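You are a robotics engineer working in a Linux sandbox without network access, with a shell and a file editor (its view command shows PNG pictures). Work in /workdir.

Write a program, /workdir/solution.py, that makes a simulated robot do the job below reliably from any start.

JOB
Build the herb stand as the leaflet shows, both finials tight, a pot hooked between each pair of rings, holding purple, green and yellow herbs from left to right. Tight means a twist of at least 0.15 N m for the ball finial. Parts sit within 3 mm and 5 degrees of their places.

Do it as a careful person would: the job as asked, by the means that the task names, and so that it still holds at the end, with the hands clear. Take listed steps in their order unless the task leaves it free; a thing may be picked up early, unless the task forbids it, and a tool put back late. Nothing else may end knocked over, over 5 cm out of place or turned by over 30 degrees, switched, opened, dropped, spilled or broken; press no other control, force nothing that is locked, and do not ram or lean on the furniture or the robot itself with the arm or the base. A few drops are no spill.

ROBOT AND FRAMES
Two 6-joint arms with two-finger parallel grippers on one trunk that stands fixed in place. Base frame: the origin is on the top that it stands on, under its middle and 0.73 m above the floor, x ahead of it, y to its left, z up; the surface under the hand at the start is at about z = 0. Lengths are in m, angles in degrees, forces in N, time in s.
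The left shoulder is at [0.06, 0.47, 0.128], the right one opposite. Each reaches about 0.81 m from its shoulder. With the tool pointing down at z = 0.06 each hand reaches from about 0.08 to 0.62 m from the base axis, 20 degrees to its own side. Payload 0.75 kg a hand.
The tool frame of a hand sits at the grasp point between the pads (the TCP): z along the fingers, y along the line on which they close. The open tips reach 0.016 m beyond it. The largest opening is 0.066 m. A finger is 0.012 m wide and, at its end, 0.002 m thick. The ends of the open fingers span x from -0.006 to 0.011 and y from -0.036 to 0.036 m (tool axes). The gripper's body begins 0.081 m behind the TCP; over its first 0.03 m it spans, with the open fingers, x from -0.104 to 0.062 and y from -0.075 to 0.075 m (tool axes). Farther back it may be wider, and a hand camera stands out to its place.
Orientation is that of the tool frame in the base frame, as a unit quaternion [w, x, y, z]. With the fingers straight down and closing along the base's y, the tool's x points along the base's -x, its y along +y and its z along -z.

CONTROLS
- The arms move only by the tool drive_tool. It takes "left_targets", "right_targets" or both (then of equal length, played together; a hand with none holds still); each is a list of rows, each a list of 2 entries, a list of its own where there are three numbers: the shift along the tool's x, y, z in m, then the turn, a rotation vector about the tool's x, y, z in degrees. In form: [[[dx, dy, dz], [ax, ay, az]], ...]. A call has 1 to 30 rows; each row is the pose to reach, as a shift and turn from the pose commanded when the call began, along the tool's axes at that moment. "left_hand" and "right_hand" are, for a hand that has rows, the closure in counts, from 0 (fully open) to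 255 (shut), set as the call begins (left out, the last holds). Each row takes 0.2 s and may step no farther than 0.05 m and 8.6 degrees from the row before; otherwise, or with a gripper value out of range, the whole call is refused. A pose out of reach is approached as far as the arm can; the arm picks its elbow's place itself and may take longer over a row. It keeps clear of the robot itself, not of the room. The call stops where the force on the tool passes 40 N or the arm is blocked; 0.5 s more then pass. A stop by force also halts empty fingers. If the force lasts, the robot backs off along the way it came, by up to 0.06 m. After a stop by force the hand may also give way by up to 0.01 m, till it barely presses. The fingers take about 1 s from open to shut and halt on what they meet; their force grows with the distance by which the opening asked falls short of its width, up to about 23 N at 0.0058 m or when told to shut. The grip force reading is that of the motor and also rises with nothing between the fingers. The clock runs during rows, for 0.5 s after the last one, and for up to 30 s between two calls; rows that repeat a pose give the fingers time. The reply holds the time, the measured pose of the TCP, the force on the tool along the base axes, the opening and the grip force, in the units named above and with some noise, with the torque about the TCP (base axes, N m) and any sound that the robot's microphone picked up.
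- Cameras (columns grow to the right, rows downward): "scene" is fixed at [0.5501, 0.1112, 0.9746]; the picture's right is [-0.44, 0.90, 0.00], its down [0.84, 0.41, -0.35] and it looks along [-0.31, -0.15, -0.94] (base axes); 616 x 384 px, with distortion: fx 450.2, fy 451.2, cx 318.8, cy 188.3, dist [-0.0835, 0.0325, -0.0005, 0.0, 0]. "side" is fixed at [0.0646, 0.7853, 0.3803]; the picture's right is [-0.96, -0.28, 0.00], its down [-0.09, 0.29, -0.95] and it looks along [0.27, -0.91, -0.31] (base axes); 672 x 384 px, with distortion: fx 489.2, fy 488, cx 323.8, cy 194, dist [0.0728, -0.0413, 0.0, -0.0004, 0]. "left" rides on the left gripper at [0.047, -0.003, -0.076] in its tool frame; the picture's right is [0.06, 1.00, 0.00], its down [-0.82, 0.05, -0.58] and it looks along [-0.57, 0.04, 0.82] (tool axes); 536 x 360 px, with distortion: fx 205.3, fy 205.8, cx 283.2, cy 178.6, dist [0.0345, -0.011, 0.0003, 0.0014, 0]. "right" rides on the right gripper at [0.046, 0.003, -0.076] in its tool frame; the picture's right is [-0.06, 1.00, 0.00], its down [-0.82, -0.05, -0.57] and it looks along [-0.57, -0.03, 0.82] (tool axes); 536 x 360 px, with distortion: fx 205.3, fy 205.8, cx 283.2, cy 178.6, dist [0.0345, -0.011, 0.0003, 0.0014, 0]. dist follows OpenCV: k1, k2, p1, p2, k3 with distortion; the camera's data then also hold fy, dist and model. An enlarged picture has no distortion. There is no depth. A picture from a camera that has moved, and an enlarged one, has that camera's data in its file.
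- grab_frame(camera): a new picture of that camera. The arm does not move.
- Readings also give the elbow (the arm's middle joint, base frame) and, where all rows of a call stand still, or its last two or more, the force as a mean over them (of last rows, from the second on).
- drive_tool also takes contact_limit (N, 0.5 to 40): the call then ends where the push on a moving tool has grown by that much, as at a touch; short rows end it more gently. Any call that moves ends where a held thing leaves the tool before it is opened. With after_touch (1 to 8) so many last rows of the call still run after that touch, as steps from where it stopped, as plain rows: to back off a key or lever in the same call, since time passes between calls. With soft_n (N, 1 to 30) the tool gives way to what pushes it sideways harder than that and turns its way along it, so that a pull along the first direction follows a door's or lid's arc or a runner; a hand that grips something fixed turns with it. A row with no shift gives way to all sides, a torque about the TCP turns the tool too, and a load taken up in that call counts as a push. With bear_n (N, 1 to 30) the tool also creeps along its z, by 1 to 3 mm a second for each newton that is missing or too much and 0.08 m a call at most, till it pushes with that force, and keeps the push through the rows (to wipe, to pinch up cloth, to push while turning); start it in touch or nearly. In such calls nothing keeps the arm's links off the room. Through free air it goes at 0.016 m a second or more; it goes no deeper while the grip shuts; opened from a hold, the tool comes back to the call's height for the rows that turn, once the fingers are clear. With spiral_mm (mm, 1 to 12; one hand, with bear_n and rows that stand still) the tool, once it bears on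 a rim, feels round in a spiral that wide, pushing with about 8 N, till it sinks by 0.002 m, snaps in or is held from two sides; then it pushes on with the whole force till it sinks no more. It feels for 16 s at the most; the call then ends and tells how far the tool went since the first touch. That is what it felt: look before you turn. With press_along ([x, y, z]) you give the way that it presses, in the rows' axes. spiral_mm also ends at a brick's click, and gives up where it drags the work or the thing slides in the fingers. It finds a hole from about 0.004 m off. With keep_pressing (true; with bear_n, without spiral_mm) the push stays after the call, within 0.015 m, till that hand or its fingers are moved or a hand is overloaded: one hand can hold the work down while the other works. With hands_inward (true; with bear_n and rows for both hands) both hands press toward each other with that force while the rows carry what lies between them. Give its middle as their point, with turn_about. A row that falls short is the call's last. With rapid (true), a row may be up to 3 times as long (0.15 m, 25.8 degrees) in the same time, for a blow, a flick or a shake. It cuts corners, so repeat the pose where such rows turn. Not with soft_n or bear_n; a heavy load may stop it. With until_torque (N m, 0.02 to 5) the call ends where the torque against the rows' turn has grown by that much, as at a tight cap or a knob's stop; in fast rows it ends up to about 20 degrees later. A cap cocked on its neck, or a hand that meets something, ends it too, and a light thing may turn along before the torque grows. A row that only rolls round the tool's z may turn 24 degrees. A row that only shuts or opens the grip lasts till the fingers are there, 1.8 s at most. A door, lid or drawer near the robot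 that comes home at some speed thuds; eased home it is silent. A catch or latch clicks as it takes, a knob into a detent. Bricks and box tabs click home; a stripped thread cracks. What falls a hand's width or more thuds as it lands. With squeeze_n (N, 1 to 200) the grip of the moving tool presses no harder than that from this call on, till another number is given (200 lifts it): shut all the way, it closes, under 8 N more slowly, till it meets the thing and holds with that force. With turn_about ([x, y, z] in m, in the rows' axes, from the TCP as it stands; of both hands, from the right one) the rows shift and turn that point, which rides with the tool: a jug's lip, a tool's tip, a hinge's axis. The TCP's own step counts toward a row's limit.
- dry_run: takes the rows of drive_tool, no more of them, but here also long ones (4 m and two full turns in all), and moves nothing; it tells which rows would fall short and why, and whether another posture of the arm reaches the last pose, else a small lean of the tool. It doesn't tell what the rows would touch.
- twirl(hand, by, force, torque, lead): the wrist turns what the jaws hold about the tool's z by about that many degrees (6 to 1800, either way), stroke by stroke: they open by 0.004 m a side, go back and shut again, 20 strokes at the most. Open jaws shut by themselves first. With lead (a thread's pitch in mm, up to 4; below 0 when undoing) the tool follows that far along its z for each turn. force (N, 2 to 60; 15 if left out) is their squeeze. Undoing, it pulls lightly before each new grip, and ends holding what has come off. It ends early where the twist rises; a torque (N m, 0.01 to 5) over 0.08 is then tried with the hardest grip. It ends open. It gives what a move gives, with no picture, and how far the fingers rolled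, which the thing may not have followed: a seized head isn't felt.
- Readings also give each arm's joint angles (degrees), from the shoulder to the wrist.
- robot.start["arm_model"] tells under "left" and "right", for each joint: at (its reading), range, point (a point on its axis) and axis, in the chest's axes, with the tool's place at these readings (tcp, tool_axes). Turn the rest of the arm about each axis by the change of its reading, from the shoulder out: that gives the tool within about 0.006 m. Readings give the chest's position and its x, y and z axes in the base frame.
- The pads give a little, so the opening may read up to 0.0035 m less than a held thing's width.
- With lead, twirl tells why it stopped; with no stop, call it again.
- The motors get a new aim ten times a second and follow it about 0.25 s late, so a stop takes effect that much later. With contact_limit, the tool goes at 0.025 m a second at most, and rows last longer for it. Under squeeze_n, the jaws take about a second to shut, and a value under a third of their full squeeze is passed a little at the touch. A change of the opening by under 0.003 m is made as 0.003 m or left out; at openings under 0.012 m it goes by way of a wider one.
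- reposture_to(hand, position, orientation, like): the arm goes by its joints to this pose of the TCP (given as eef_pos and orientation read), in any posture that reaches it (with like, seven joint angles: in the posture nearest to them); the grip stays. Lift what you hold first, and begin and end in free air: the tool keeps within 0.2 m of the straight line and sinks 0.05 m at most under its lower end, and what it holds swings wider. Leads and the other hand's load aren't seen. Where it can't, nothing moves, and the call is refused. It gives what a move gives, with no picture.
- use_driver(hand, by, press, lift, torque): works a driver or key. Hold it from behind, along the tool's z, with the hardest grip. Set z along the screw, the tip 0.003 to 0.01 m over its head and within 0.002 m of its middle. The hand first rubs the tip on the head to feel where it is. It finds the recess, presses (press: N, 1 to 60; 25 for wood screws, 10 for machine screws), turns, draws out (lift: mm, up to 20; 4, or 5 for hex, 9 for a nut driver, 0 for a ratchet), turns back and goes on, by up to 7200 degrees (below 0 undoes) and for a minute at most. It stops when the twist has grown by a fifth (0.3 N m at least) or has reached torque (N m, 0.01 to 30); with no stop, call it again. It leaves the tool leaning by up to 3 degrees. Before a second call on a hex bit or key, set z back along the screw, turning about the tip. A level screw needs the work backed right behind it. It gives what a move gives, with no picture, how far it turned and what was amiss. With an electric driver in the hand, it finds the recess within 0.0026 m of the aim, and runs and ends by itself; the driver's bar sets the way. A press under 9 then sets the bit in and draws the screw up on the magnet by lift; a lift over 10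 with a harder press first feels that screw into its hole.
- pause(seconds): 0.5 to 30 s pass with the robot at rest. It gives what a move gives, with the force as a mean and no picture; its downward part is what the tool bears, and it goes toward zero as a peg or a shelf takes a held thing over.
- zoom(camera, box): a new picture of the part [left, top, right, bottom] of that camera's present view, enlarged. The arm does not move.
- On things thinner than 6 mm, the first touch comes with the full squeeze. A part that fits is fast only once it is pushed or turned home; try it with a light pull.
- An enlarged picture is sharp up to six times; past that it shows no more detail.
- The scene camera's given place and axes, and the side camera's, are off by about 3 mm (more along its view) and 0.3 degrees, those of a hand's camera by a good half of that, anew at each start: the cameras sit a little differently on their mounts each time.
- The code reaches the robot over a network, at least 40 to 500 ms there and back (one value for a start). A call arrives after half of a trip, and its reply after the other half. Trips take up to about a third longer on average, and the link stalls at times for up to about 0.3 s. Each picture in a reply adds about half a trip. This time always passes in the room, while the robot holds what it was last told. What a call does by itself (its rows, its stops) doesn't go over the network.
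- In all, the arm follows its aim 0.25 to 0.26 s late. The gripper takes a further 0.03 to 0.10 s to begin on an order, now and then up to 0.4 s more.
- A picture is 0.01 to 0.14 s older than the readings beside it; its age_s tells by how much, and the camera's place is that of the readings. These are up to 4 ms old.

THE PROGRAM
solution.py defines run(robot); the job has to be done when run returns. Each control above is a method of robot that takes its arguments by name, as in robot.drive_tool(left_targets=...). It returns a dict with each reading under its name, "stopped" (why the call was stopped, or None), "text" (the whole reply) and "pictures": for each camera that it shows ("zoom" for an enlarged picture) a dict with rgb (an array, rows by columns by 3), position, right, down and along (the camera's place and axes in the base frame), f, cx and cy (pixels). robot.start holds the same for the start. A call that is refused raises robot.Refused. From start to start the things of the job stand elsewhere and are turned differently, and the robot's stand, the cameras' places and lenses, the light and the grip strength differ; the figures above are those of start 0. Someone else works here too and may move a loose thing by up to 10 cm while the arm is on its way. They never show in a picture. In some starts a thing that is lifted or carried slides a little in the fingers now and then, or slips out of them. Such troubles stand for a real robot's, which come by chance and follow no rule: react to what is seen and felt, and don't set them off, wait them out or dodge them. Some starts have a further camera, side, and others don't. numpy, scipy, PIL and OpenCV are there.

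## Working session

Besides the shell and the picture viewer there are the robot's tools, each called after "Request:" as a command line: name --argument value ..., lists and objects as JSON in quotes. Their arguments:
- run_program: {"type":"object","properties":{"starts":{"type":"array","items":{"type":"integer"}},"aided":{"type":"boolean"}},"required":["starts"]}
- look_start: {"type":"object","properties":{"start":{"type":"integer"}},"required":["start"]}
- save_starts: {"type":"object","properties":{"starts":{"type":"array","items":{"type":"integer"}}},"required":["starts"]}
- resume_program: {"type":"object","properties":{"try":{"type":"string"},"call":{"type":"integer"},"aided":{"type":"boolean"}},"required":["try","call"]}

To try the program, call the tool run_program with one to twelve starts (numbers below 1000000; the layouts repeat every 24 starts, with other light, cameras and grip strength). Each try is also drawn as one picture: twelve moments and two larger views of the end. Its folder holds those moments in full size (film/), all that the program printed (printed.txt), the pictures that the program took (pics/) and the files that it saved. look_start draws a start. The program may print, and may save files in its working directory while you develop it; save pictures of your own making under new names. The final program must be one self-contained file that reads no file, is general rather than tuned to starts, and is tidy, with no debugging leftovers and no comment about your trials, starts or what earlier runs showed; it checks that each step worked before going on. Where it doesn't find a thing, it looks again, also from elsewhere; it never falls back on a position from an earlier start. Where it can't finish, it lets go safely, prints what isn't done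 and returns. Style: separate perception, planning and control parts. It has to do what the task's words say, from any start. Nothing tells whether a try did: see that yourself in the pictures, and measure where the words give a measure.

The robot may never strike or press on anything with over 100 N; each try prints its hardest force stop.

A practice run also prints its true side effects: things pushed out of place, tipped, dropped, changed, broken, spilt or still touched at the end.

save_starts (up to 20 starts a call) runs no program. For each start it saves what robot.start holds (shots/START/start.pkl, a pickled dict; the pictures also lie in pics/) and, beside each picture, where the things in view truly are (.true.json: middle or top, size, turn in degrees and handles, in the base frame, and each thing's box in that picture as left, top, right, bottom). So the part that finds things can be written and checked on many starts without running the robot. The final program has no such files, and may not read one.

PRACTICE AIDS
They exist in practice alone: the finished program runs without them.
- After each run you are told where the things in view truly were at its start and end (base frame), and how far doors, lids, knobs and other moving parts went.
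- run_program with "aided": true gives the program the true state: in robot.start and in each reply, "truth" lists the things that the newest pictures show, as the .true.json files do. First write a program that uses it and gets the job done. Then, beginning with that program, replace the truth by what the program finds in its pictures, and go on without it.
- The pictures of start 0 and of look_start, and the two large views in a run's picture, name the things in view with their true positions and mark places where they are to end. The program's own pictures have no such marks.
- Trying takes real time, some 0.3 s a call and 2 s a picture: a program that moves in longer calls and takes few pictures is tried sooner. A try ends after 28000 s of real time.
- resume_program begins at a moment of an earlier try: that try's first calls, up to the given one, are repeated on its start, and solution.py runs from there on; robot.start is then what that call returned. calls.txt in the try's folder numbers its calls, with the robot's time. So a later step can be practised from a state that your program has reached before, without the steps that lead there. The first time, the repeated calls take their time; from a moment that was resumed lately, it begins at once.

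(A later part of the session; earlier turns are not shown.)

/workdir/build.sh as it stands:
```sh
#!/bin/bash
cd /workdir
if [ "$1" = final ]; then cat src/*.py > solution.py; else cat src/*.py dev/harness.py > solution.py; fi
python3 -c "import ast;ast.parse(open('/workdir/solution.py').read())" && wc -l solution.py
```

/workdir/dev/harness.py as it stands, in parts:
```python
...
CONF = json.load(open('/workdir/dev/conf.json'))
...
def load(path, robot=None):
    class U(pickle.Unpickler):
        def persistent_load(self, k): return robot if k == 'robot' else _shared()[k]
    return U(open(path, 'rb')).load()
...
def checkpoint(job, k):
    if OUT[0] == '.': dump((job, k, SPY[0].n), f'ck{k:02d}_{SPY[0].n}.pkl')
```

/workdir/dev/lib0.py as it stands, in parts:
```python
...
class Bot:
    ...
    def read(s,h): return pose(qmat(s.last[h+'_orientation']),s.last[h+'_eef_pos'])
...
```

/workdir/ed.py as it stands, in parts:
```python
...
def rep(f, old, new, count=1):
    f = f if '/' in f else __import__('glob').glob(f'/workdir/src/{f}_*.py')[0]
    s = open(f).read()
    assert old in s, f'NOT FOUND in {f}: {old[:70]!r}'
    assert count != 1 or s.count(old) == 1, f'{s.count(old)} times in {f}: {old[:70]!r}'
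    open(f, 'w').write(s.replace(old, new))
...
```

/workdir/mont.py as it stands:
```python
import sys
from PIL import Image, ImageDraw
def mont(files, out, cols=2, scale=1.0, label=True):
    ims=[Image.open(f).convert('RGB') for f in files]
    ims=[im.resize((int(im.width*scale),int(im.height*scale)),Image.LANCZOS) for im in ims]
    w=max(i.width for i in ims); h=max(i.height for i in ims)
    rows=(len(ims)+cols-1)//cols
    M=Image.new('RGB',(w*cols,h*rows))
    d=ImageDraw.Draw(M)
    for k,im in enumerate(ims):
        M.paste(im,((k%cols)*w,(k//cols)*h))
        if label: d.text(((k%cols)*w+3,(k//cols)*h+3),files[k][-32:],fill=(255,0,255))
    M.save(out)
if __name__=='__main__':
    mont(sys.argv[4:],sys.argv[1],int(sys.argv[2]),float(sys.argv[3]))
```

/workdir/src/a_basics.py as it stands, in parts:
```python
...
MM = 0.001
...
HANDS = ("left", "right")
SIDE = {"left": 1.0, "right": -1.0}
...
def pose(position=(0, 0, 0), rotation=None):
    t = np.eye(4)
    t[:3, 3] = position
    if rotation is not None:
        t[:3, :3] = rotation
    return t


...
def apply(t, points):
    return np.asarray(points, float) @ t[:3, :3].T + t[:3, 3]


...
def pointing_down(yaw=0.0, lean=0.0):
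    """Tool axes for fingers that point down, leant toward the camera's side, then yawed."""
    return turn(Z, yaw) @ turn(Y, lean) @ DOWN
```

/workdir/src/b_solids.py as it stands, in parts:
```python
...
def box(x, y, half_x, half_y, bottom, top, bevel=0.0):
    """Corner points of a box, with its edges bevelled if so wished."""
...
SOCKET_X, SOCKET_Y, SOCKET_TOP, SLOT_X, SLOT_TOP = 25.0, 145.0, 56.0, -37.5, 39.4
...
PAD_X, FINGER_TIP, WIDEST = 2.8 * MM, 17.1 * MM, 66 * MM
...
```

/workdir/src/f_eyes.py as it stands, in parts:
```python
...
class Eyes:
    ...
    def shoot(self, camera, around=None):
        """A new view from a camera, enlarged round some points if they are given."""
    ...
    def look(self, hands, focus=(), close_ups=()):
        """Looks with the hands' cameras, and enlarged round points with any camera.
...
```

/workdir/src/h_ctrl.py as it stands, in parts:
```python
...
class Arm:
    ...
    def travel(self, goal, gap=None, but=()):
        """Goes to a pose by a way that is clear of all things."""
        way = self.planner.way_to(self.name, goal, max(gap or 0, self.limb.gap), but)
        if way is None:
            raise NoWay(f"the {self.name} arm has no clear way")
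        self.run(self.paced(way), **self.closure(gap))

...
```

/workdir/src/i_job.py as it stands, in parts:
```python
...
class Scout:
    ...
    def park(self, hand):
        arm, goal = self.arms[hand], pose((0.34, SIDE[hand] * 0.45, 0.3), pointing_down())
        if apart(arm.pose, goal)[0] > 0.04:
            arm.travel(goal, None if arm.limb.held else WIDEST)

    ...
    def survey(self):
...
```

```bash
cd /workdir; cat dev/harness.py dev/script.py dev/show.sh dev/replay.py dev/dimfit.py dev/t7.py ed.py
```

```text
# ---------------- dev harness (never in the final file) ----------------
import pickle, sys, os, time, glob, traceback, json, io
np.set_printoptions(linewidth=200, suppress=True, precision=2)
CONF = json.load(open('/workdir/dev/conf.json'))
_SHARED = {}
def _shared():
    if not _SHARED:
        for n, v in list(globals().items()):
            if isinstance(v, (Shape, Kind)): _SHARED[n] = v
            if isinstance(v, Kind):
                for i, g in enumerate(v.grasps): _SHARED[f'{n}.g{i}'] = g
        for s in BOTH: _SHARED[f'FINGER{s}'] = FINGERS[s]
        for n, v in list(globals().items()):
            if isinstance(v, type) and v.__module__ == Node.__module__: _SHARED['class ' + n] = v
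    return _SHARED
def dump(obj, path):
    ids = {id(v): k for k, v in _shared().items()}
    class P(pickle.Pickler):
        def persistent_id(self, o):
            if isinstance(o, Spy): return 'robot'
            return ids.get(id(o))
    with open(path, 'wb') as f: P(f, 2).dump(obj)
def load(path, robot=None):
    class U(pickle.Unpickler):
        def persistent_load(self, k): return robot if k == 'robot' else _shared()[k]
    return U(open(path, 'rb')).load()
class Spy:
    def __init__(s, robot):
        s.r, s.start, s.n, s.log, s.truth, s.t = robot, robot.start, 0, [], robot.start.get('truth'), robot.start.get('t', 0)
        s.Refused = robot.Refused; s.real = {}
    def __getattr__(s, name):
        def call(**kw):
            t0 = time.time(); r = getattr(s.r, name)(**kw); s.n += 1; s.real[name] = s.real.get(name, 0) + time.time() - t0
            s.t = r.get('t', s.t)
            rec = dict(r)
            if r.get('pictures'):
                rec['pictures'] = {c: dict(p, rgb=cv2.imencode('.png', np.asarray(p['rgb']), [cv2.IMWRITE_PNG_COMPRESSION, 1])[1]) for c, p in r['pictures'].items()}
            s.log.append((s.n, name, kw, rec))
            if r.get('stopped') or name not in ('drive_tool', 'zoom', 'grab_frame') or 'sound' in r.get('text', ''):
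                txt = ' | '.join(l for l in r.get('text', '').split('\n') if not l.startswith(('left_', 'right_', 'chest', 't:', 'left joints', 'right joints')))
                print(f'   [{s.n}] {name}: {txt[:420]}')
            return r
        return call
class Replay(Spy):
    def __init__(s, log, n):
        s.all = {e[0]: e for e in log}; s.n = n; s.Refused = KeyError; s.t = 0; s.truth = None; s.real = {}
    def __getattr__(s, name):
        def call(**kw):
            s.n += 1; _, was, _, r = s.all[s.n]
            assert was == name, f'replay diverged at {s.n}: {was} vs {name}'
            r = dict(r)
            if r.get('pictures'): r['pictures'] = {c: dict(p, rgb=cv2.imdecode(p['rgb'], 1)) for c, p in r['pictures'].items()}
            return r
        return call
def overlay(fit, k=0, scale=1.0):
    v = fit.views[k]; im = cv2.resize((255 * (v.rgb / 255) ** .7).astype(np.uint8), None, fx=scale, fy=scale, interpolation=cv2.INTER_CUBIC); n = 0
    for o in getattr(fit, 'outlines', []):
        m = len(o.points)
        if o.view is v:
            for p, l, t in zip(v.project(o._world()[0])[0], fit.left[n:n + m], fit.trust[n:n + m]):
                cv2.circle(im, tuple(np.round(((p + .5) * scale - .5) * 8).astype(int)), 8, (0, 255, 0) if (t > .25 and abs(l) < 1.2) else (255, 0, 0), -1, cv2.LINE_AA, 3)
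        n += m
    return im
def fmt(t):
    return f'{np.round(t[:3, 3] * 1000, 1)} r{np.round(rotvec(t[:3, :3]) / DEG, 1)}'
OUT = ['.']; LASTFIT = [None]; SPY = [None]
_refine = Fit.refine
def _refine2(self, *a, **k):
    LASTFIT[0] = self; return _refine(self, *a, **k)
Fit.refine = _refine2
def save_fit(fit, tag):
    os.makedirs(OUT[0] + '/ov', exist_ok=True)
    for k in range(len(fit.views)): cv2.imwrite(f'{OUT[0]}/ov/{SPY[0].n:03d}_{tag}{k}.jpg', overlay(fit, k)[..., ::-1], [cv2.IMWRITE_JPEG_QUALITY, 90])
_look = Eyes.look
def _look2(self, hands, focus=(), close_up=(), **kw):
    h0 = {h: self.world.limbs[h].hand.world for h in hands}; p0 = {p: p.local for p in focus}; LASTFIT[0] = None
    seen = _look(self, hands, focus, close_up, **kw); fit = LASTFIT[0]
    s = f'   [{SPY[0].n}] look'
    for h in hands: s += f' {h[0]} d%.1f/%.2f' % (apart(h0[h], self.world.limbs[h].hand.world)[0] * 1000, apart(h0[h], self.world.limbs[h].hand.world)[1])
    if fit is not None:
        s += f' marks {fit.share([self.world.board, self.world.foot]):.2f}'
        for p in focus: s += f' | {p.name} ' + (f'{fit.share([p]):.2f}/{fit.expected.get(p)} d%.1f/%.1f' % (np.linalg.norm(apply(p0[p], p.shape.middle) - apply(p.local, p.shape.middle)) * 1000, apart(p0[p], p.local)[1]) if p in seen else 'UNSEEN')
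        save_fit(fit, 'look')
    print(s); return seen
Eyes.look = _look2
_recognise = recognise
def recognise(views, kind, guesses, bodies, *a, **k):
    part, share = _recognise(views, kind, guesses, bodies, *a, **k)
    if kind is not POTS or len(guesses) < 6:
        print(f'   [{SPY[0].n}] recognise {kind.name} {share:.2f}', '' if part is None else f'{np.round(part.middle * 1000)} tilt {angle_between(part.world[:3, 2], Z):.0f} head {heading(part.world[:3, 0]):.0f}')
        if part is not None:
            cov = part.cov; part.cov = spread(.001, .001); save_fit(Fit(views, bodies + [part], [part], [part]).refine((2,)), 'rec'); part.cov = cov
    return part, share
exec(open('/workdir/dev/script.py').read())
def run(robot):
    real_out = sys.stdout; sys.stdout = open('dev.txt', 'w', buffering=1)
    spy = Spy(robot); SPY[0] = spy; t0 = time.time(); job = None; first = 0
    try:
        if robot.start.get('t', 0) > 0.5 or not robot.start.get('arm_model') or CONF.get('force_resume'):
            job, first, spy.n = load(CONF['resume'], spy); print('resumed', CONF['resume'])
        else:
            job = Job(spy)
        script(job, spy, first)
    except Exception:
        traceback.print_exc(file=sys.stdout)
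    finally:
        pickle.dump(spy.log, open('log.pkl', 'wb'))
        print(f'calls {spy.n} t {spy.t} real {time.time() - t0:.0f}', {k: round(v) for k, v in spy.real.items()})
        sys.stdout.close(); sys.stdout = real_out
def checkpoint(job, k):
    if OUT[0] == '.': dump((job, k, SPY[0].n), f'ck{k:02d}_{SPY[0].n}.pkl')
def compare(job, spy):
    w = job.world
    if not spy.truth: return
    T = {t['name']: t for t in spy.truth}; f = np.array(T['herb stand foot']['centre']) * [1, 1, 0]; off = w.board.world[:3, 3] - f
    print('anchor off', off * 1000, heading(w.board.world[:3, 0]), 'leaflet', None if w.leaflet is None else (w.leaflet.world[:2, 3] - off[:2] - T['leaflet']['centre'][:2]) * 1000)
    for p in w.parts:
        t = min(spy.truth, key=lambda t: np.linalg.norm(p.middle - off - t['centre']))
        print('  ', p.name, '~', t['name'], np.round((p.middle - off - t['centre']) * 1000, 1), 'yaw', round(wrap(heading(p.world[:3, 0]) - t['yaw'] - 90)) if p.kind in (POTS, SQUARE_RAILS, ROUND_RAILS) else '', 'tilt', round(angle_between(p.world[:3, 2], Z)), t['tilt'], {k: round(v, 2) for k, v in (getattr(p, 'bloom', None) or {}).items()} or '')
def at(x, y, z): return pose(np.array([x, y, z]) * MM)
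def script(job, spy, first):
    last = CONF.get('last', 99)
    if first == 0:
        checkpoint(job, 0); job.scout.survey(); compare(job, spy)
    for k, seat in enumerate(job.leaflet_steps(), 1):
        if k < first: seat.part = job.seats[k - 1].part; continue
        job.seats = job.seats[:k - 1]
        checkpoint(job, k)
        if k > last: return
        print(f'=== step {k} {seat.name} at call {spy.n} t {spy.t}')
        job.seats.append(seat); job.fill(seat)
    checkpoint(job, k + 1)
#!/bin/bash
# show.sh RUN [from-pattern] : compact log
sed -n "/${2:-.}/,\$p" /workdir/runs/$1/dev.txt | grep -v '^ *File\|^ *[~^]' | sed 's/  */ /g; s/\[ /[/g; s/np.float64//g' | cut -c1-${W:-170}
"""replay.py RUN [checkpoint number]: runs the current code on the recorded replies"""
import sys,glob,os,shutil
for f in sorted(glob.glob('/workdir/src/*.py'))+['/workdir/dev/harness.py']: exec(compile(open(f).read(),f,'exec'))
def restore(run_,k):
    rp=Replay(pickle.load(open(f'{run_}/log.pkl','rb')),0); SPY[0]=rp
    job,first,rp.n=load(glob.glob(f'{run_}/ck{k:02d}_*.pkl')[0],rp)
    OUT[0]='/workdir/v/rp'; shutil.rmtree(OUT[0],ignore_errors=True); os.makedirs(OUT[0])
    return job,rp,first
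if __name__=='__main__' and len(sys.argv)>1 and 'replay' in sys.argv[0]:
    job,rp,first=restore(sys.argv[1],int(sys.argv[2]))
    if len(sys.argv)>3: CONF['last']=int(sys.argv[3])
    script(job,rp,first)
"""helpers: refit dimensions of a shape on recorded looks"""
import sys; sys.argv=['x']
exec(open('/workdir/dev/replay.py').read())
import copy
def collect(run_,ck,calls,last=99):
    job,rp,first=restore(run_,ck); got=[]; base=globals().setdefault('_l0',Eyes.look)
    def l2(self,hands,focus=(),close_up=(),**k):
        s=base(self,hands,focus,close_up,**k)
        if rp.n in calls:
            dump((self.latest,self.world,list(focus)),'/tmp/c.pkl'); got.append(load('/tmp/c.pkl'))
            if rp.n==max(calls): raise KeyboardInterrupt
        return s
    Eyes.look=l2; CONF['last']=last; so=sys.stdout; sys.stdout=io.StringIO()
    try: script(job,rp,first)
    except BaseException as e: err=repr(e)
    sys.stdout=so; Eyes.look=base
    return got
def dimfit(got,make,x0,pick=lambda w,f:f[0],rounds=3,doubt=(1,1,1)):
    """Gauss-Newton over dims with per-look pose"""
    x=np.array(x0,float)
    for it in range(rounds):
        H=np.eye(len(x))/9; g=np.zeros(len(x)); shares=[]
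        for views,w,focus in got:
            p=pick(w,focus); p.shape=make(*x)
            if p.parent is None or p.parent is w.foot: p.doubt_on_floor(*doubt)
            else: p.doubt_in_hand(1)
            f=Fit(views,w.bodies(),[p],[p]).refine((5,3,2)); shares.append(round(f.share(),2)); n=0; J=[];D=[]
            for o in f.outlines:
                px,nr,jac=o.linearise([p]); J.append(jac/o.slop[:,None]); eye=apply(inverse(p.world),o.view.camera.world[:3,3]); rays=unit(o.points-eye)
                sol=np.array([[ (o.points[i]@s.planes[:,:3].T+s.planes[:,3]).max() for s in p.shape.solids] for i in range(len(o.points))]); sol=np.abs(sol).argmin(1)
                cols=[]
                for k in range(len(x)):
                    x2=x.copy(); x2[k]+=.05; s2=make(*x2); d=np.zeros_like(o.points)
                    for i,(a,b) in enumerate(zip(p.shape.solids,s2.solids)):
                        for j in np.flatnonzero(sol==i):
                            A,B=a.points[a.ends[:,0]],a.points[a.ends[:,1]]; t=np.clip(np.sum((o.points[j]-A)*(B-A),1)/np.sum((B-A)**2,1),0,1); e=np.linalg.norm(A+(B-A)*t[:,None]-o.points[j],axis=1).argmin()
                            dv=b.points-a.points; d[j]=dv[a.ends[e,0]]*(1-t[e])+dv[a.ends[e,1]]*t[e]
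                    cols.append(np.sum((o.view.project(apply(p.world,o.points+d))[0]-px)*nr,1)/.05/o.slop)
                D.append(np.array(cols).T)
            J,D=np.concatenate(J),np.concatenate(D); wt=f.trust*np.clip(1-(f.left/2.5)**2,0,1)**2/.5
            P=np.linalg.inv(J.T@(J*wt[:,None])+np.linalg.inv(f.prior)); JD=J.T@(D*wt[:,None])
            H+=D.T@(D*wt[:,None])-JD.T@P@JD; g+=D.T@(wt*f.left)-JD.T@P@(J.T@(wt*f.left))
            got_f=f
        x+=np.linalg.solve(H,g); print(x,'+-',np.sqrt(np.diag(np.linalg.inv(H))),shares)
    return x
exec(open('/workdir/dev/dimfit.py').read())
got=collect('runs/010_start0',1,(38,41,45,57,84,98)); print(len(got))
mk=lambda w,sh,cw,c0,c1,r,top:Shape([Solid(box(0,0,w,w,0,sh,.5),BLACK),Solid(box(0,0,cw,cw,c0,c1),BLACK),Solid(lathe([(r,120),(r,top-1),(r-1,top)],sides=16),STEEL)])
for views,w,f in got:
    p=f[0]; p.shape=mk(7,129,11.2,63,67,3.9,156)
    if p.parent is not None and p.parent is not w.foot: p.doubt_in_hand(3)
    else: p.doubt_on_floor(1,2,3)
    Fit(views,w.bodies(),[p],[p]).search().refine()
dimfit(got,mk,(7,129,11.2,63,67,3.9,156),rounds=5,doubt=(1,2,1))
"""dev helper: rep(file, old, new) with a check"""
def rep(f, old, new, count=1):
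    f = f if '/' in f else __import__('glob').glob(f'/workdir/src/{f}_*.py')[0]
    s = open(f).read()
    assert old in s, f'NOT FOUND in {f}: {old[:70]!r}'
    assert count != 1 or s.count(old) == 1, f'{s.count(old)} times in {f}: {old[:70]!r}'
    open(f, 'w').write(s.replace(old, new))
def between(f, a, b, new):
    f = f if '/' in f else __import__('glob').glob(f'/workdir/src/{f}_*.py')[0]
    s = open(f).read(); i = s.index(a); j = len(s) if b is None else s.index(b, i + 1)
    open(f, 'w').write(s[:i] + new + s[j:])
```

```bash
cd /workdir; dev/show.sh 015_start0 "step 3" | head -70; ls runs/015_start0/ov | tail -30; dev/show.sh 015_start1 "step 3" | head -20
```

```text
=== step 3 name plate at call 100 t 152.4
name plate -> name plate: right lean -15 direct
 [103] look r d1.8/0.32 marks 0.94 | name plate 0.86/117 d0.9/2.1
 [106] look r d0.6/0.14 marks 0.95 | name plate 0.75/105 d0.2/1.7
gripped name plate 5.0 23.2
 [115] look r d1.4/0.10 marks 0.86 | name plate 1.00/78 d1.4/1.4
 [118] look r d2.2/0.49 marks 0.79 | name plate 0.99/133 d1.0/1.2
 align miss 1.04 13.9
 settled [0.29 0.13]
 [131] look r d2.6/0.16 marks 0.73 | name plate 0.97/130 d0.1/0.1
 align miss 2.38 1.7
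 settled [0.35 0.68]
 [138] look r d0.8/0.32 marks 0.74 | name plate 0.94/126 d0.1/0.2
 align miss 0.76 0.6
 settled [0.59 0.89]
 [150] look r d0.8/0.15 marks 0.76 | name plate 0.95/102 d0.1/0.2
 align miss 0.42 0.9
 sunk 8.9: over gate [0.65 1.36] F [-0.2, 1.6, 1.1]
 sunk 3.0: over gate [-0.3 0.78] F [1.2, 2.4, 5.7]
 sunk 3.0: over gate [-0.58 0.87] F [0.4, 2.7, 9.9]
 [156] look r d0.7/0.18 marks 0.75 | name plate 0.98/127 d0.1/1.6
 align miss 0.71 1.2
 settled [0.56 0.28]
 [166] look r d0.9/0.09 marks 0.77 | name plate 0.97/128 d0.1/0.1
 align miss 1.10 0.6
 settled [0.22 1.1 ]
 [170] look r d0.5/0.19 marks 0.75 | name plate 0.98/126 d0.2/0.4
 align miss 0.41 0.8
 sunk 7.2: over gate [0.93 1.54] F [0.3, 0.2, 5.2]
 sunk 3.0: over gate [0.1 0.95] F [-0.3, -0.9, 8.4]
 sunk 3.0: over gate [-0.35 1.13] F [-0.5, -1.1, 10.3]
 [176] look r d0.3/0.07 marks 0.77 | name plate 0.99/127 d0.6/1.0
 align miss 3.18 3.5
 settled [0.46 0.85]
 [190] look r d0.4/0.13 marks 0.80 | name plate 0.97/122 d0.1/0.1
 align miss 0.63 0.8
 settled [0.48 0.5 ]
 [197] look r d0.6/0.19 marks 0.78 | name plate 0.99/122 d0.1/0.1
 align miss 0.88 0.5
 settled [0.51 0.7 ]
 [206] look r d0.5/0.06 marks 0.77 | name plate 0.96/122 d0.1/0.2
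 align miss 0.58 0.6
 settled [0.11 1.53]
 sunk 6.6: over gate [0.62 0.96] F [0.4, 1.3, 4.0]
 sunk 3.0: over gate [-0.1 0.62] F [1.2, -0.4, 9.9]
 sunk 3.0: over gate [-0.57 0.65] F [-0.4, -1.6, 11.6]
 [213] look r d0.8/0.10 marks 0.77 | name plate 0.99/127 d0.2/1.0
 align miss 1.55 2.6
 settled [0.26 1.08]
 [222] look r d0.5/0.03 marks 0.79 | name plate 0.98/123 d0.1/0.0
 align miss 0.70 1.3
 settled [0.32 0.26]
 [231] look r d0.8/0.07 marks 0.78 | name plate 0.99/123 d0.1/0.1
 align miss 0.61 0.7
 settled [0.62 1.13]
 [242] look r d0.8/0.04 marks 0.82 | name plate 1.00/123 d0.1/0.1
 align miss 1.12 1.4
 settled [0.49 0.42]
 sunk 8.1: over gate [-0.16 0.09] F [-0.2, -1.7, 9.4]
 sunk 3.0: over gate [-0.26 0.49] F [-0.4, -0.8, 8.6]
 sunk 3.0: over gate [-0.69 0.64] F [-0.1, -0.9, 13.5]
 [259] look r d1.1/0.15 marks 0.77 | name plate 0.97/100 d0.2/0.8
 align miss 5.75 2.7
 settled [0.67 1.88]
 [273] look r d0.5/0.19 marks 0.77 | name plate 0.94/85 d0.0/0.1
 align miss 0.71 2.0
 settled [0.44 0.26]
 [279] look r d0.6/0.04 marks 0.80 | name plate 0.98/122 d0.1/0.2
 align miss 0.44 0.2
 sunk 7.8: over gate [-0.66 0.1 ] F [1.0, 0.8, 7.8]
150_look0.jpg
150_look1.jpg
156_look0.jpg
156_look1.jpg
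166_look0.jpg
166_look1.jpg
170_look0.jpg
170_look1.jpg
176_look0.jpg
176_look1.jpg
190_look0.jpg
190_look1.jpg
197_look0.jpg
197_look1.jpg
206_look0.jpg
206_look1.jpg
213_look0.jpg
213_look1.jpg
222_look0.jpg
222_look1.jpg
231_look0.jpg
231_look1.jpg
242_look0.jpg
242_look1.jpg
259_look0.jpg
259_look1.jpg
273_look0.jpg
273_look1.jpg
279_look0.jpg
279_look1.jpg
=== step 3 name plate at call 112 t 170.2
name plate -> name plate: right lean 0 direct
 [115] look r d0.6/0.36 marks 0.93 | name plate 0.88/110 d1.3/1.0
 [118] look r d0.8/0.05 marks 0.88 | name plate UNSEEN
Traceback (most recent call last):
<run_path>.Lost: the name plate is not between the fingers
calls 119 t 178.8 real 184 {'drive_tool': 100, 'grab_frame': 20, 'zoom': 25}
```

View /workdir/start0/pics/000_scene.png

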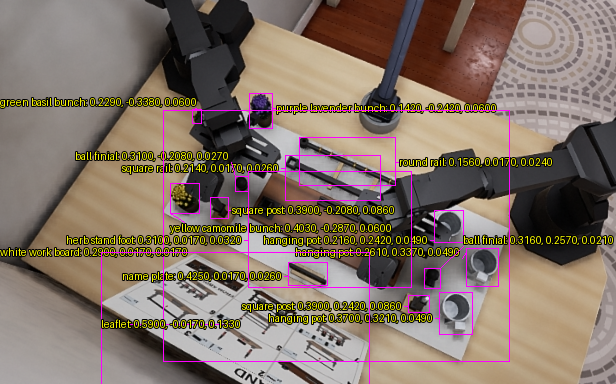

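```bash
cd /workdir; python3 mont.py v/m.png 2 1.4 runs/015_start0/ov/150_look0.jpg runs/015_start0/ov/150_look1.jpg runs/015_start0/ov/118_look0.jpg runs/015_start1/ov/118_look0.jpg
```

```text
(no output)
```

View /workdir/v/m.png

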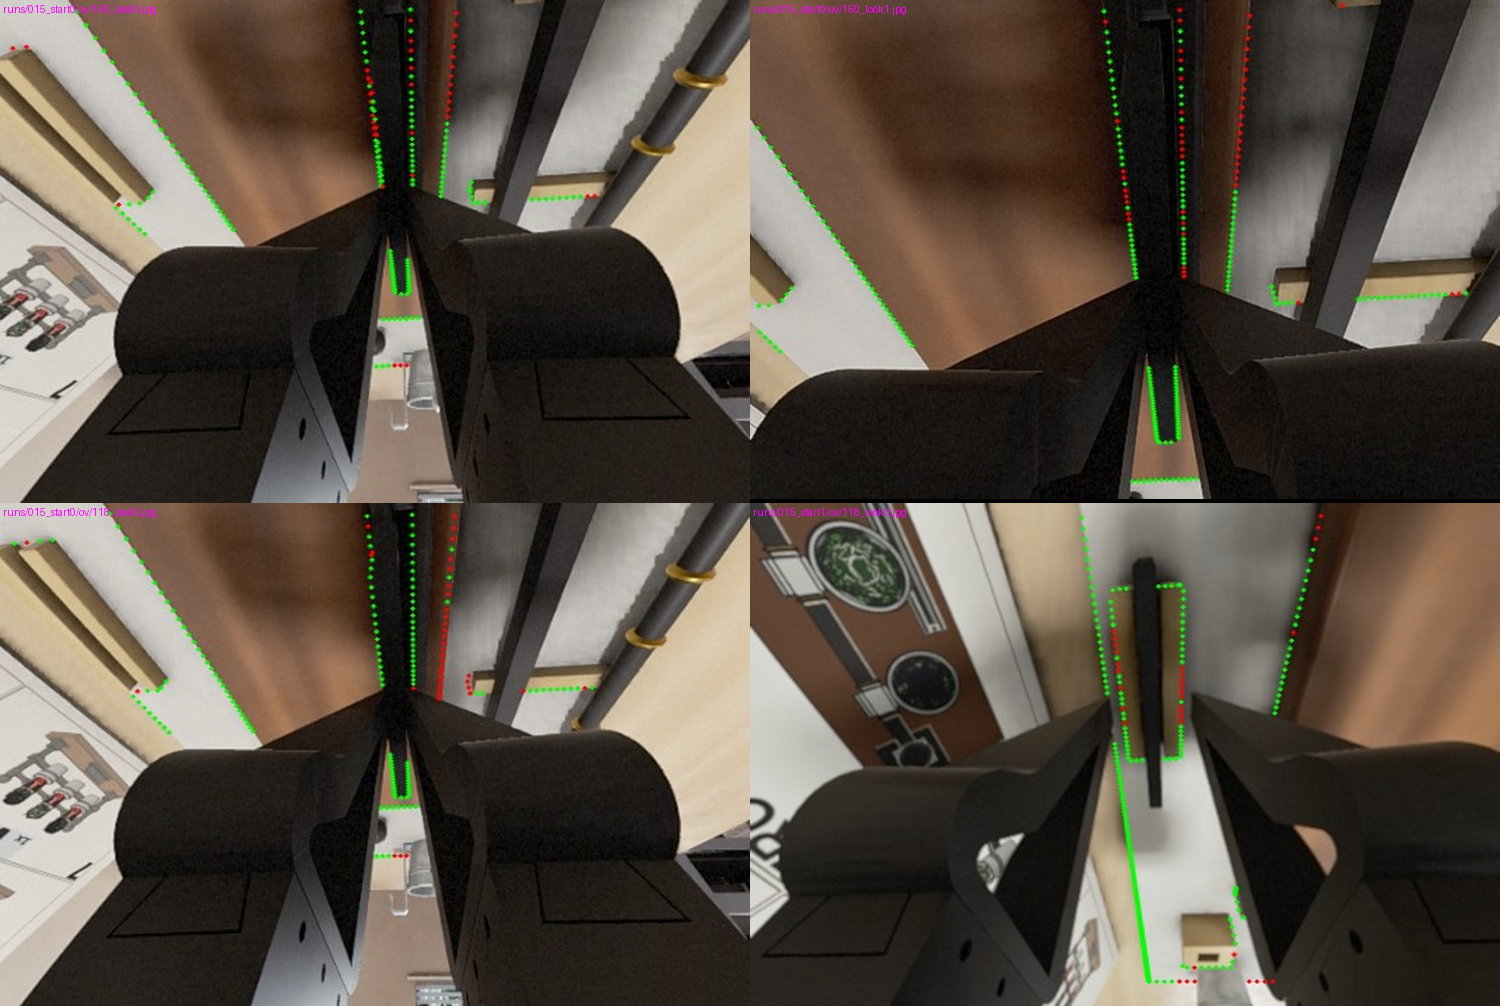

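```bash
cd /workdir; cat dev/dims.json | head -c 1500; echo; cat dev/script_main.py | head -5; python3 - <<'E'
import json
for s in (0,):
    for t in json.load(open(f'shots/{s}/pics/000_scene.true.json')) if __import__('os').path.exists(f'shots/{s}/pics/000_scene.true.json') else []: print(t)
E
ls shots/0 shots/0/* | head -20
```

```text
{"fx": 60.04, "fy": 175, "fz": 28.2, "fb": 8.27, "fbev": 2.48, "sx": 25.02, "sy": 145.05, "sw": 12.56, "sz": 56.08, "sbev": 0.44, "pw": 22.01, "lx": -37.53, "lw": 7.07, "ll": 49.89, "lz": 39.44, "hx": 80, "hy": 225, "hw": 19.9, "hz": 33.0, "nx": 115, "nw": 12.34, "nl": 34.74, "nz": 19.86, "by": 44.08, "bw": 5.07, "b0": -169.56, "b1": -80.04, "bz": 17.76, "Bx": -20, "Bw": 154.82, "Bl": 360, "Bz": 8, "postw": 7.01, "postz": 128.99, "pbev": 0.51, "colw": 11.39, "col0": 52.45, "col1": 55.94, "studr": 3.86, "studz": 156, "ew": 11.91, "eh": 7.82, "ey": 145, "barw": 6.04, "barh": 7.21, "rr": 10.94, "rh": 8.03, "rbar": 5.88, "ringr": 7.78, "ring0": 13.95, "ring1": 73.92, "ring2": 102.05, "plw": 2.96, "pll": 42.87, "plh": 36}
def compare(job, spy):
    w = job.world
    if not spy.truth: return
    T = {t['name']: t for t in spy.truth}; f = np.array(T['herb stand foot']['centre']) * [1, 1, 0]; off = w.board.world[:3, 3] - f
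    print('anchor off', off * 1000, heading(w.board.world[:3, 0]), 'leaflet', None if w.leaflet is None else (w.leaflet.world[:2, 3] - off[:2] - T['leaflet']['centre'][:2]) * 1000)
time_s
things
shots/0/start.pkl

shots/0:
pics
start.pkl

shots/0/pics:
000_left.json
000_left.png
000_left.true.json
000_right.json
000_right.png
000_right.true.json
000_scene.json
000_scene.png
000_scene.true.json
000_side.json
000_side.png
000_side.true.json
```

```bash
cd /workdir; python3 - <<'E'
import json
for t in json.load(open(f'shots/0/pics/000_scene.true.json'))['things']: print({k:v for k,v in t.items() if k!='box'})
E
python3 - <<'E'
import pickle,cv2,numpy as np
log=pickle.load(open('/workdir/runs/015_start0/log.pkl','rb'))
print([(n,name,kw.get('camera')) for n,name,kw,r in log[:110] if name!='drive_tool'])
E
```

```text
{'name': 'name plate', 'centre': [0.425, 0.017, 0.026], 'size': [0.086, 0.006, 0.036], 'yaw': -90.0, 'tilt': 0, 'foot_top_z': [0.008, 0.044]}
{'name': 'square post', 'centre': [0.39, -0.208, 0.086], 'size': [0.022, 0.022, 0.156], 'yaw': -90.0, 'tilt': 0, 'foot_top_z': [0.008, 0.164]}
{'name': 'square rail', 'centre': [0.214, 0.017, 0.026], 'size': [0.314, 0.024, 0.016], 'yaw': -90.0, 'tilt': 0, 'foot_top_z': [0.018, 0.034]}
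{'name': 'hanging pot', 'centre': [0.37, 0.321, 0.049], 'size': [0.056, 0.078, 0.082], 'yaw': -69.0, 'tilt': 0, 'foot_top_z': [0.008, 0.09]}
{'name': 'round rail', 'centre': [0.156, 0.017, 0.024], 'size': [0.312, 0.022, 0.016], 'yaw': -90.0, 'tilt': 11, 'foot_top_z': [0.014, 0.034]}
{'name': 'purple lavender bunch', 'centre': [0.142, -0.242, 0.06], 'size': [0.045, 0.045, 0.103], 'yaw': 77.0, 'tilt': 0, 'foot_top_z': [0.008, 0.111]}
{'name': 'yellow camomile bunch', 'centre': [0.403, -0.287, 0.06], 'size': [0.045, 0.045, 0.103], 'yaw': -136.0, 'tilt': 0, 'foot_top_z': [0.008, 0.111]}
{'name': 'hanging pot', 'centre': [0.261, 0.337, 0.049], 'size': [0.056, 0.078, 0.082], 'yaw': -90.0, 'tilt': 0, 'foot_top_z': [0.008, 0.09]}
{'name': 'green basil bunch', 'centre': [0.229, -0.338, 0.06], 'size': [0.045, 0.045, 0.103], 'yaw': -76.0, 'tilt': 0, 'foot_top_z': [0.008, 0.111]}
{'name': 'square post', 'centre': [0.39, 0.242, 0.086], 'size': [0.022, 0.022, 0.156], 'yaw': -90.0, 'tilt': 0, 'foot_top_z': [0.008, 0.164]}
{'name': 'hanging pot', 'centre': [0.216, 0.242, 0.049], 'size': [0.056, 0.078, 0.082], 'yaw': -90.0, 'tilt': 0, 'foot_top_z': [0.008, 0.09]}
{'name': 'ball finial', 'centre': [0.316, 0.257, 0.021], 'size': [0.028, 0.028, 0.037], 'yaw': 81.0, 'tilt': 87, 'foot_top_z': [0.004, 0.039]}
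{'name': 'ball finial', 'centre': [0.31, -0.208, 0.027], 'size': [0.028, 0.028, 0.037], 'yaw': -90.0, 'tilt': 0, 'foot_top_z': [0.008, 0.045]}
{'name': 'herb stand foot', 'centre': [0.31, 0.017, 0.032], 'size': [0.35, 0.12, 0.048], 'yaw': -90.0, 'tilt': 0, 'foot_top_z': [0.008, 0.056]}
{'name': 'white work board', 'centre': [0.29, 0.017, 0.017], 'size': [0.72, 0.31, 0.033], 'yaw': -90.0, 'tilt': 0, 'foot_top_z': [0.0, 0.033]}
{'name': 'leaflet', 'centre': [0.59, -0.017, 0.133], 'size': [0.42, 0.193, 0.265], 'yaw': -90.0, 'tilt': 0, 'foot_top_z': [0.0, 0.265]}
[(3, 'grab_frame', 'scene'), (4, 'grab_frame', 'scene'), (5, 'zoom', 'scene'), (6, 'zoom', 'scene'), (7, 'zoom', 'scene'), (8, 'grab_frame', 'scene'), (9, 'zoom', 'scene'), (10, 'zoom', 'scene'), (11, 'zoom', 'scene'), (12, 'zoom', 'scene'), (13, 'zoom', 'scene'), (14, 'zoom', 'scene'), (15, 'zoom', 'scene'), (16, 'zoom', 'scene'), (17, 'zoom', 'scene'), (18, 'zoom', 'scene'), (19, 'zoom', 'scene'), (21, 'grab_frame', 'left'), (23, 'grab_frame', 'left'), (26, 'grab_frame', 'right'), (28, 'grab_frame', 'right'), (31, 'grab_frame', 'left'), (32, 'zoom', 'left'), (35, 'grab_frame', 'left'), (40, 'grab_frame', 'left'), (42, 'grab_frame', 'left'), (43, 'zoom', 'left'), (49, 'grab_frame', 'left'), (50, 'zoom', 'left'), (57, 'grab_frame', 'left'), (58, 'zoom', 'left'), (61, 'grab_frame', 'right'), (62, 'zoom', 'right'), (65, 'grab_frame', 'right'), (69, 'grab_frame', 'right'), (71, 'grab_frame', 'right'), (72, 'zoom', 'right'), (81, 'grab_frame', 'right'), (82, 'zoom', 'right'), (90, 'grab_frame', 'right'), (91, 'zoom', 'right'), (99, 'grab_frame', 'right'), (100, 'zoom', 'right'), (102, 'grab_frame', 'right'), (103, 'zoom', 'right'), (106, 'grab_frame', 'right')]
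```

```bash
cd /workdir; python3 - <<'E'
from ed import *
rep('dev/harness.py',"exec(open('/workdir/dev/script.py').read())","exec(open('/workdir/dev/' + CONF.get('script', 'script.py')).read())")
E
cat > dev/x_slot.py <<'E'
def script(job, spy, first):
    checkpoint(job, 0); job.scout.survey(); checkpoint(job, 1)
    w = job.world; slot = apply(w.foot.world, box(SLOT_X, 0, 12, 55, 28, 40) * MM)
    job.eyes.shoot('scene', slot)
    for h in HANDS:
        arm = job.arms[h]; s = SIDE[h]
        for p, yaw, lean in (((-0.075, 0.0, 0.10), 0, 0), ((-0.0375, 0.03*s, 0.10), 90*s, 15), ((-0.06, 0.06*s, 0.08), -30*s, 10), ((-0.0375, 0.10*s, 0.08), -90*s, 0), ((-0.1, 0.05*s, 0.09), -20*s, 25)):
            try:
                arm.travel(w.board.world @ pose(p, pointing_down(yaw, lean)), WIDEST)
                job.eyes.look([h], [], [(h, slot)])
            except Trouble as e: print(e)
        job.scout.park(h)
E
echo '{"script":"x_slot.py"}' > dev/conf.json; ./build.sh
```

```text
1915 solution.py
```

Request:
run_program --starts '[0]'

```text
start 0: the program ran to its end; ended at 114 s after 63 calls; force stops 0; side effects: none; picture: runs/016_start0/film.png
truly, at the start (base frame, m): name plate middle [0.425, 0.017, 0.026], turned -90.0 degrees; square post middle [0.39, -0.208, 0.086], turned -90.0 degrees; square rail middle [0.214, 0.017, 0.026], turned -90.0 degrees; hanging pot middle [0.37, 0.321, 0.049], turned -69.0 degrees; round rail middle [0.156, 0.017, 0.024], turned -90.0 degrees; purple lavender bunch middle [0.142, -0.242, 0.06], turned 77.0 degrees; yellow camomile bunch middle [0.403, -0.287, 0.06], turned -136.0 degrees; hanging pot middle [0.261, 0.337, 0.049], turned -90.0 degrees; green basil bunch middle [0.229, -0.338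, 0.06], turned -76.0 degrees; square post middle [0.39, 0.242, 0.086], turned -90.0 degrees; hanging pot middle [0.216, 0.242, 0.049], turned -90.0 degrees; ball finial middle [0.316, 0.257, 0.021], turned 81.0 degrees; ball finial middle [0.31, -0.208, 0.027], turned -90.0 degrees; herb stand foot middle [0.31, 0.017, 0.032], turned -90.0 degrees; white work board middle [0.29, 0.017, 0.017], turned -90.0 degrees; leaflet middle [0.59, -0.017, 0.133], turned -90.0 degrees
truly, at the end (base frame, m): name plate middle [0.425, 0.017, 0.026], turned -90.0 degrees; square post middle [0.39, -0.208, 0.086], turned -90.0 degrees; square rail middle [0.214, 0.017, 0.026], turned -90.0 degrees; hanging pot middle [0.37, 0.321, 0.049], turned -69.0 degrees; round rail middle [0.156, 0.017, 0.024], turned -90.0 degrees; purple lavender bunch middle [0.142, -0.242, 0.06], turned 77.0 degrees; yellow camomile bunch middle [0.403, -0.287, 0.06], turned -136.0 degrees; hanging pot middle [0.261, 0.337, 0.049], turned -90.0 degrees; green basil bunch middle [0.229, -0.338, 0.06], turned -76.0 degrees; square post middle [0.39, 0.242, 0.086], turned -90.0 degrees; hanging pot middle [0.216, 0.242, 0.049], turned -90.0 degrees; ball finial middle [0.316, 0.257, 0.021], turned 81.0 degrees; ball finial middle [0.31, -0.208, 0.027], turned -90.0 degrees
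```

```bash
cd /workdir; grep -a "look\|way" runs/016_start0/dev.txt; ls runs/016_start0/ov | grep look1; cat > dev/pic.py <<'E'
"""pic.py RUN out cols scale gamma calls... : montage of raw pictures of these calls"""
import sys,pickle,cv2,numpy as np
log={e[0]:e for e in pickle.load(open(f'/workdir/runs/{sys.argv[1]}/log.pkl','rb'))}
out,cols,sc,g=sys.argv[2],int(sys.argv[3]),float(sys.argv[4]),float(sys.argv[5]); ims=[]
for n in map(int,sys.argv[6:]):
    p=list(log[n][3]['pictures'].values())[0]; im=cv2.imdecode(p['rgb'],1)[...,::-1]
    im=cv2.resize((255*(im/255)**g).astype(np.uint8),None,fx=sc,fy=sc,interpolation=cv2.INTER_CUBIC); cv2.putText(im,str(n),(5,20),0,.7,(255,0,255),2); ims.append(im)
H,W=max(i.shape[0] for i in ims),max(i.shape[1] for i in ims); rows=-(-len(ims)//cols); M=np.zeros((H*rows,W*cols,3),np.uint8)
for k,im in enumerate(ims): M[k//cols*H:k//cols*H+im.shape[0],k%cols*W:k%cols*W+im.shape[1]]=im
cv2.imwrite(out,M)
E
python3 dev/pic.py 016_start0 v/m.png 3 1.0 0.5 30 $(ls runs/016_start0/ov | grep look1 | cut -c1-3 | sed 's/^0*//' | head -8)
```

```text
   [22] look l d7.9/3.54 marks 0.90
   [24] look l d0.5/0.22 marks 0.93
   [27] look r d19.2/2.90 marks 0.89
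   [29] look r d2.3/0.31 marks 0.91
   [34] look l d3.0/0.49 marks 0.81
   [37] look l d1.2/0.55 marks 0.86
   [40] look l d0.7/0.13 marks 0.85
   [43] look l d0.9/0.39 marks 0.88
   [46] look l d1.5/0.38 marks 0.83
   [50] look r d1.8/0.49 marks 0.80
   [53] look r d1.2/0.45 marks 0.87
   [56] look r d1.2/0.34 marks 0.86
   [59] look r d0.9/0.39 marks 0.90
   [62] look r d0.7/0.30 marks 0.79
034_look1.jpg
037_look1.jpg
040_look1.jpg
043_look1.jpg
046_look1.jpg
050_look1.jpg
053_look1.jpg
056_look1.jpg
059_look1.jpg
062_look1.jpgTraceback (most recent call last):
  File "/workdir/dev/pic.py", line 6, in <module>
    p=list(log[n][3]['pictures'].values())[0]; im=cv2.imdecode(p['rgb'],1)[...,::-1]
      ~~~~~~~~~~~~~~~~~~~~~~~~~~~~~~~~~~~~^^^
IndexError: list index out of range
```

View /workdir/v/m.png

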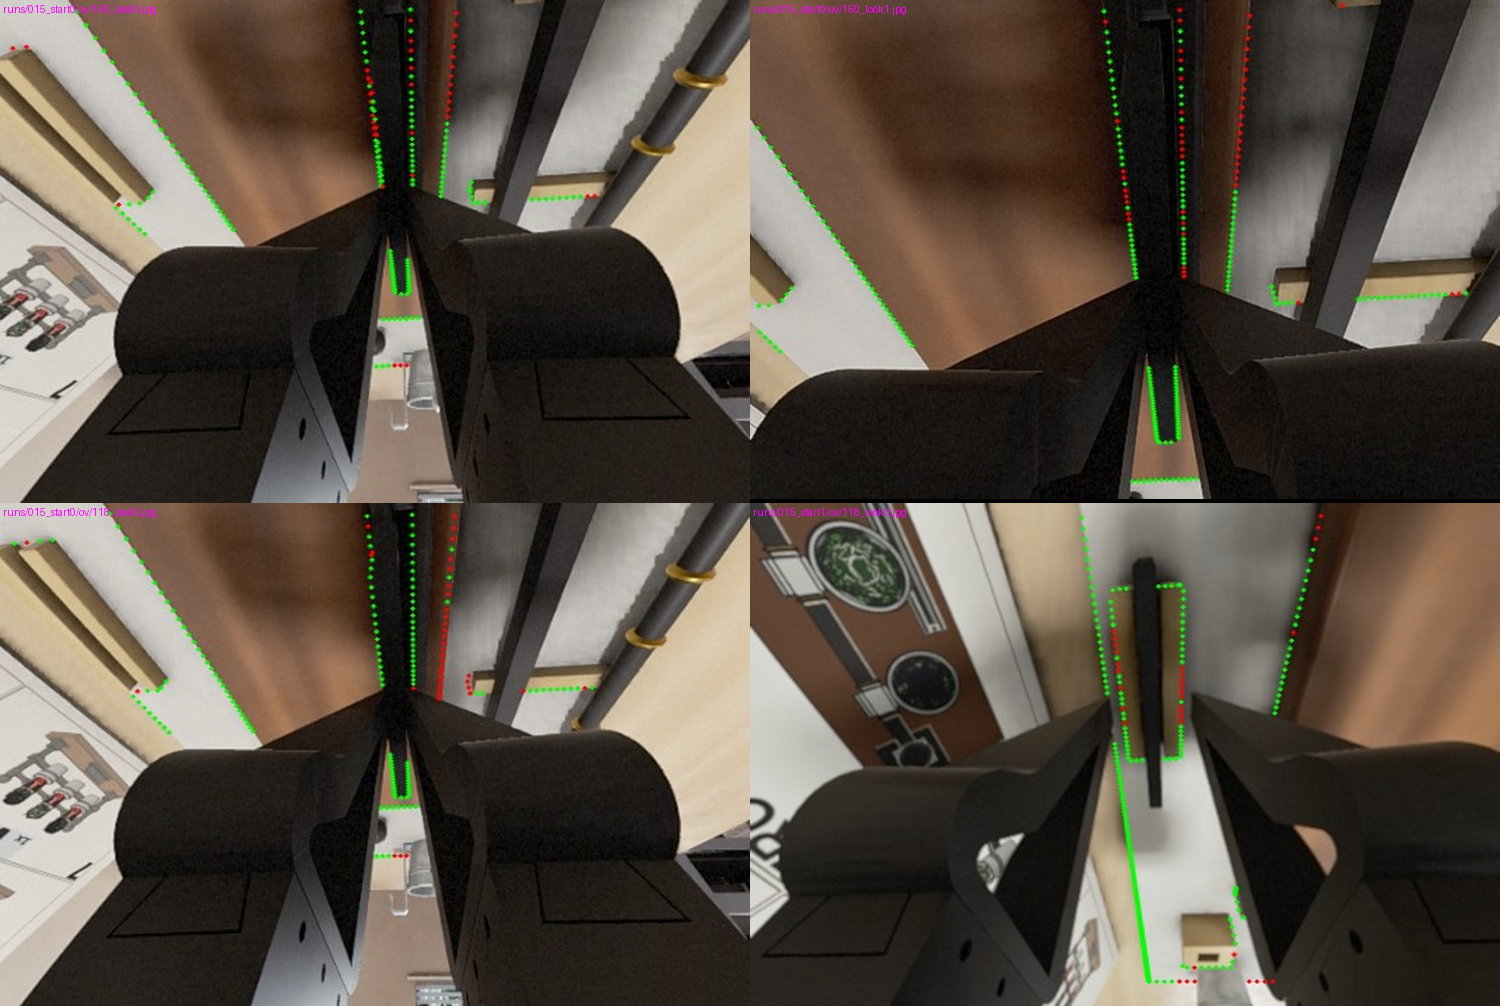

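```bash
cd /workdir; python3 dev/pic.py 016_start0 v/m.png 3 1.0 0.45 31 34 37 40 43 46 53 56 59
```

```text
(no output)
```

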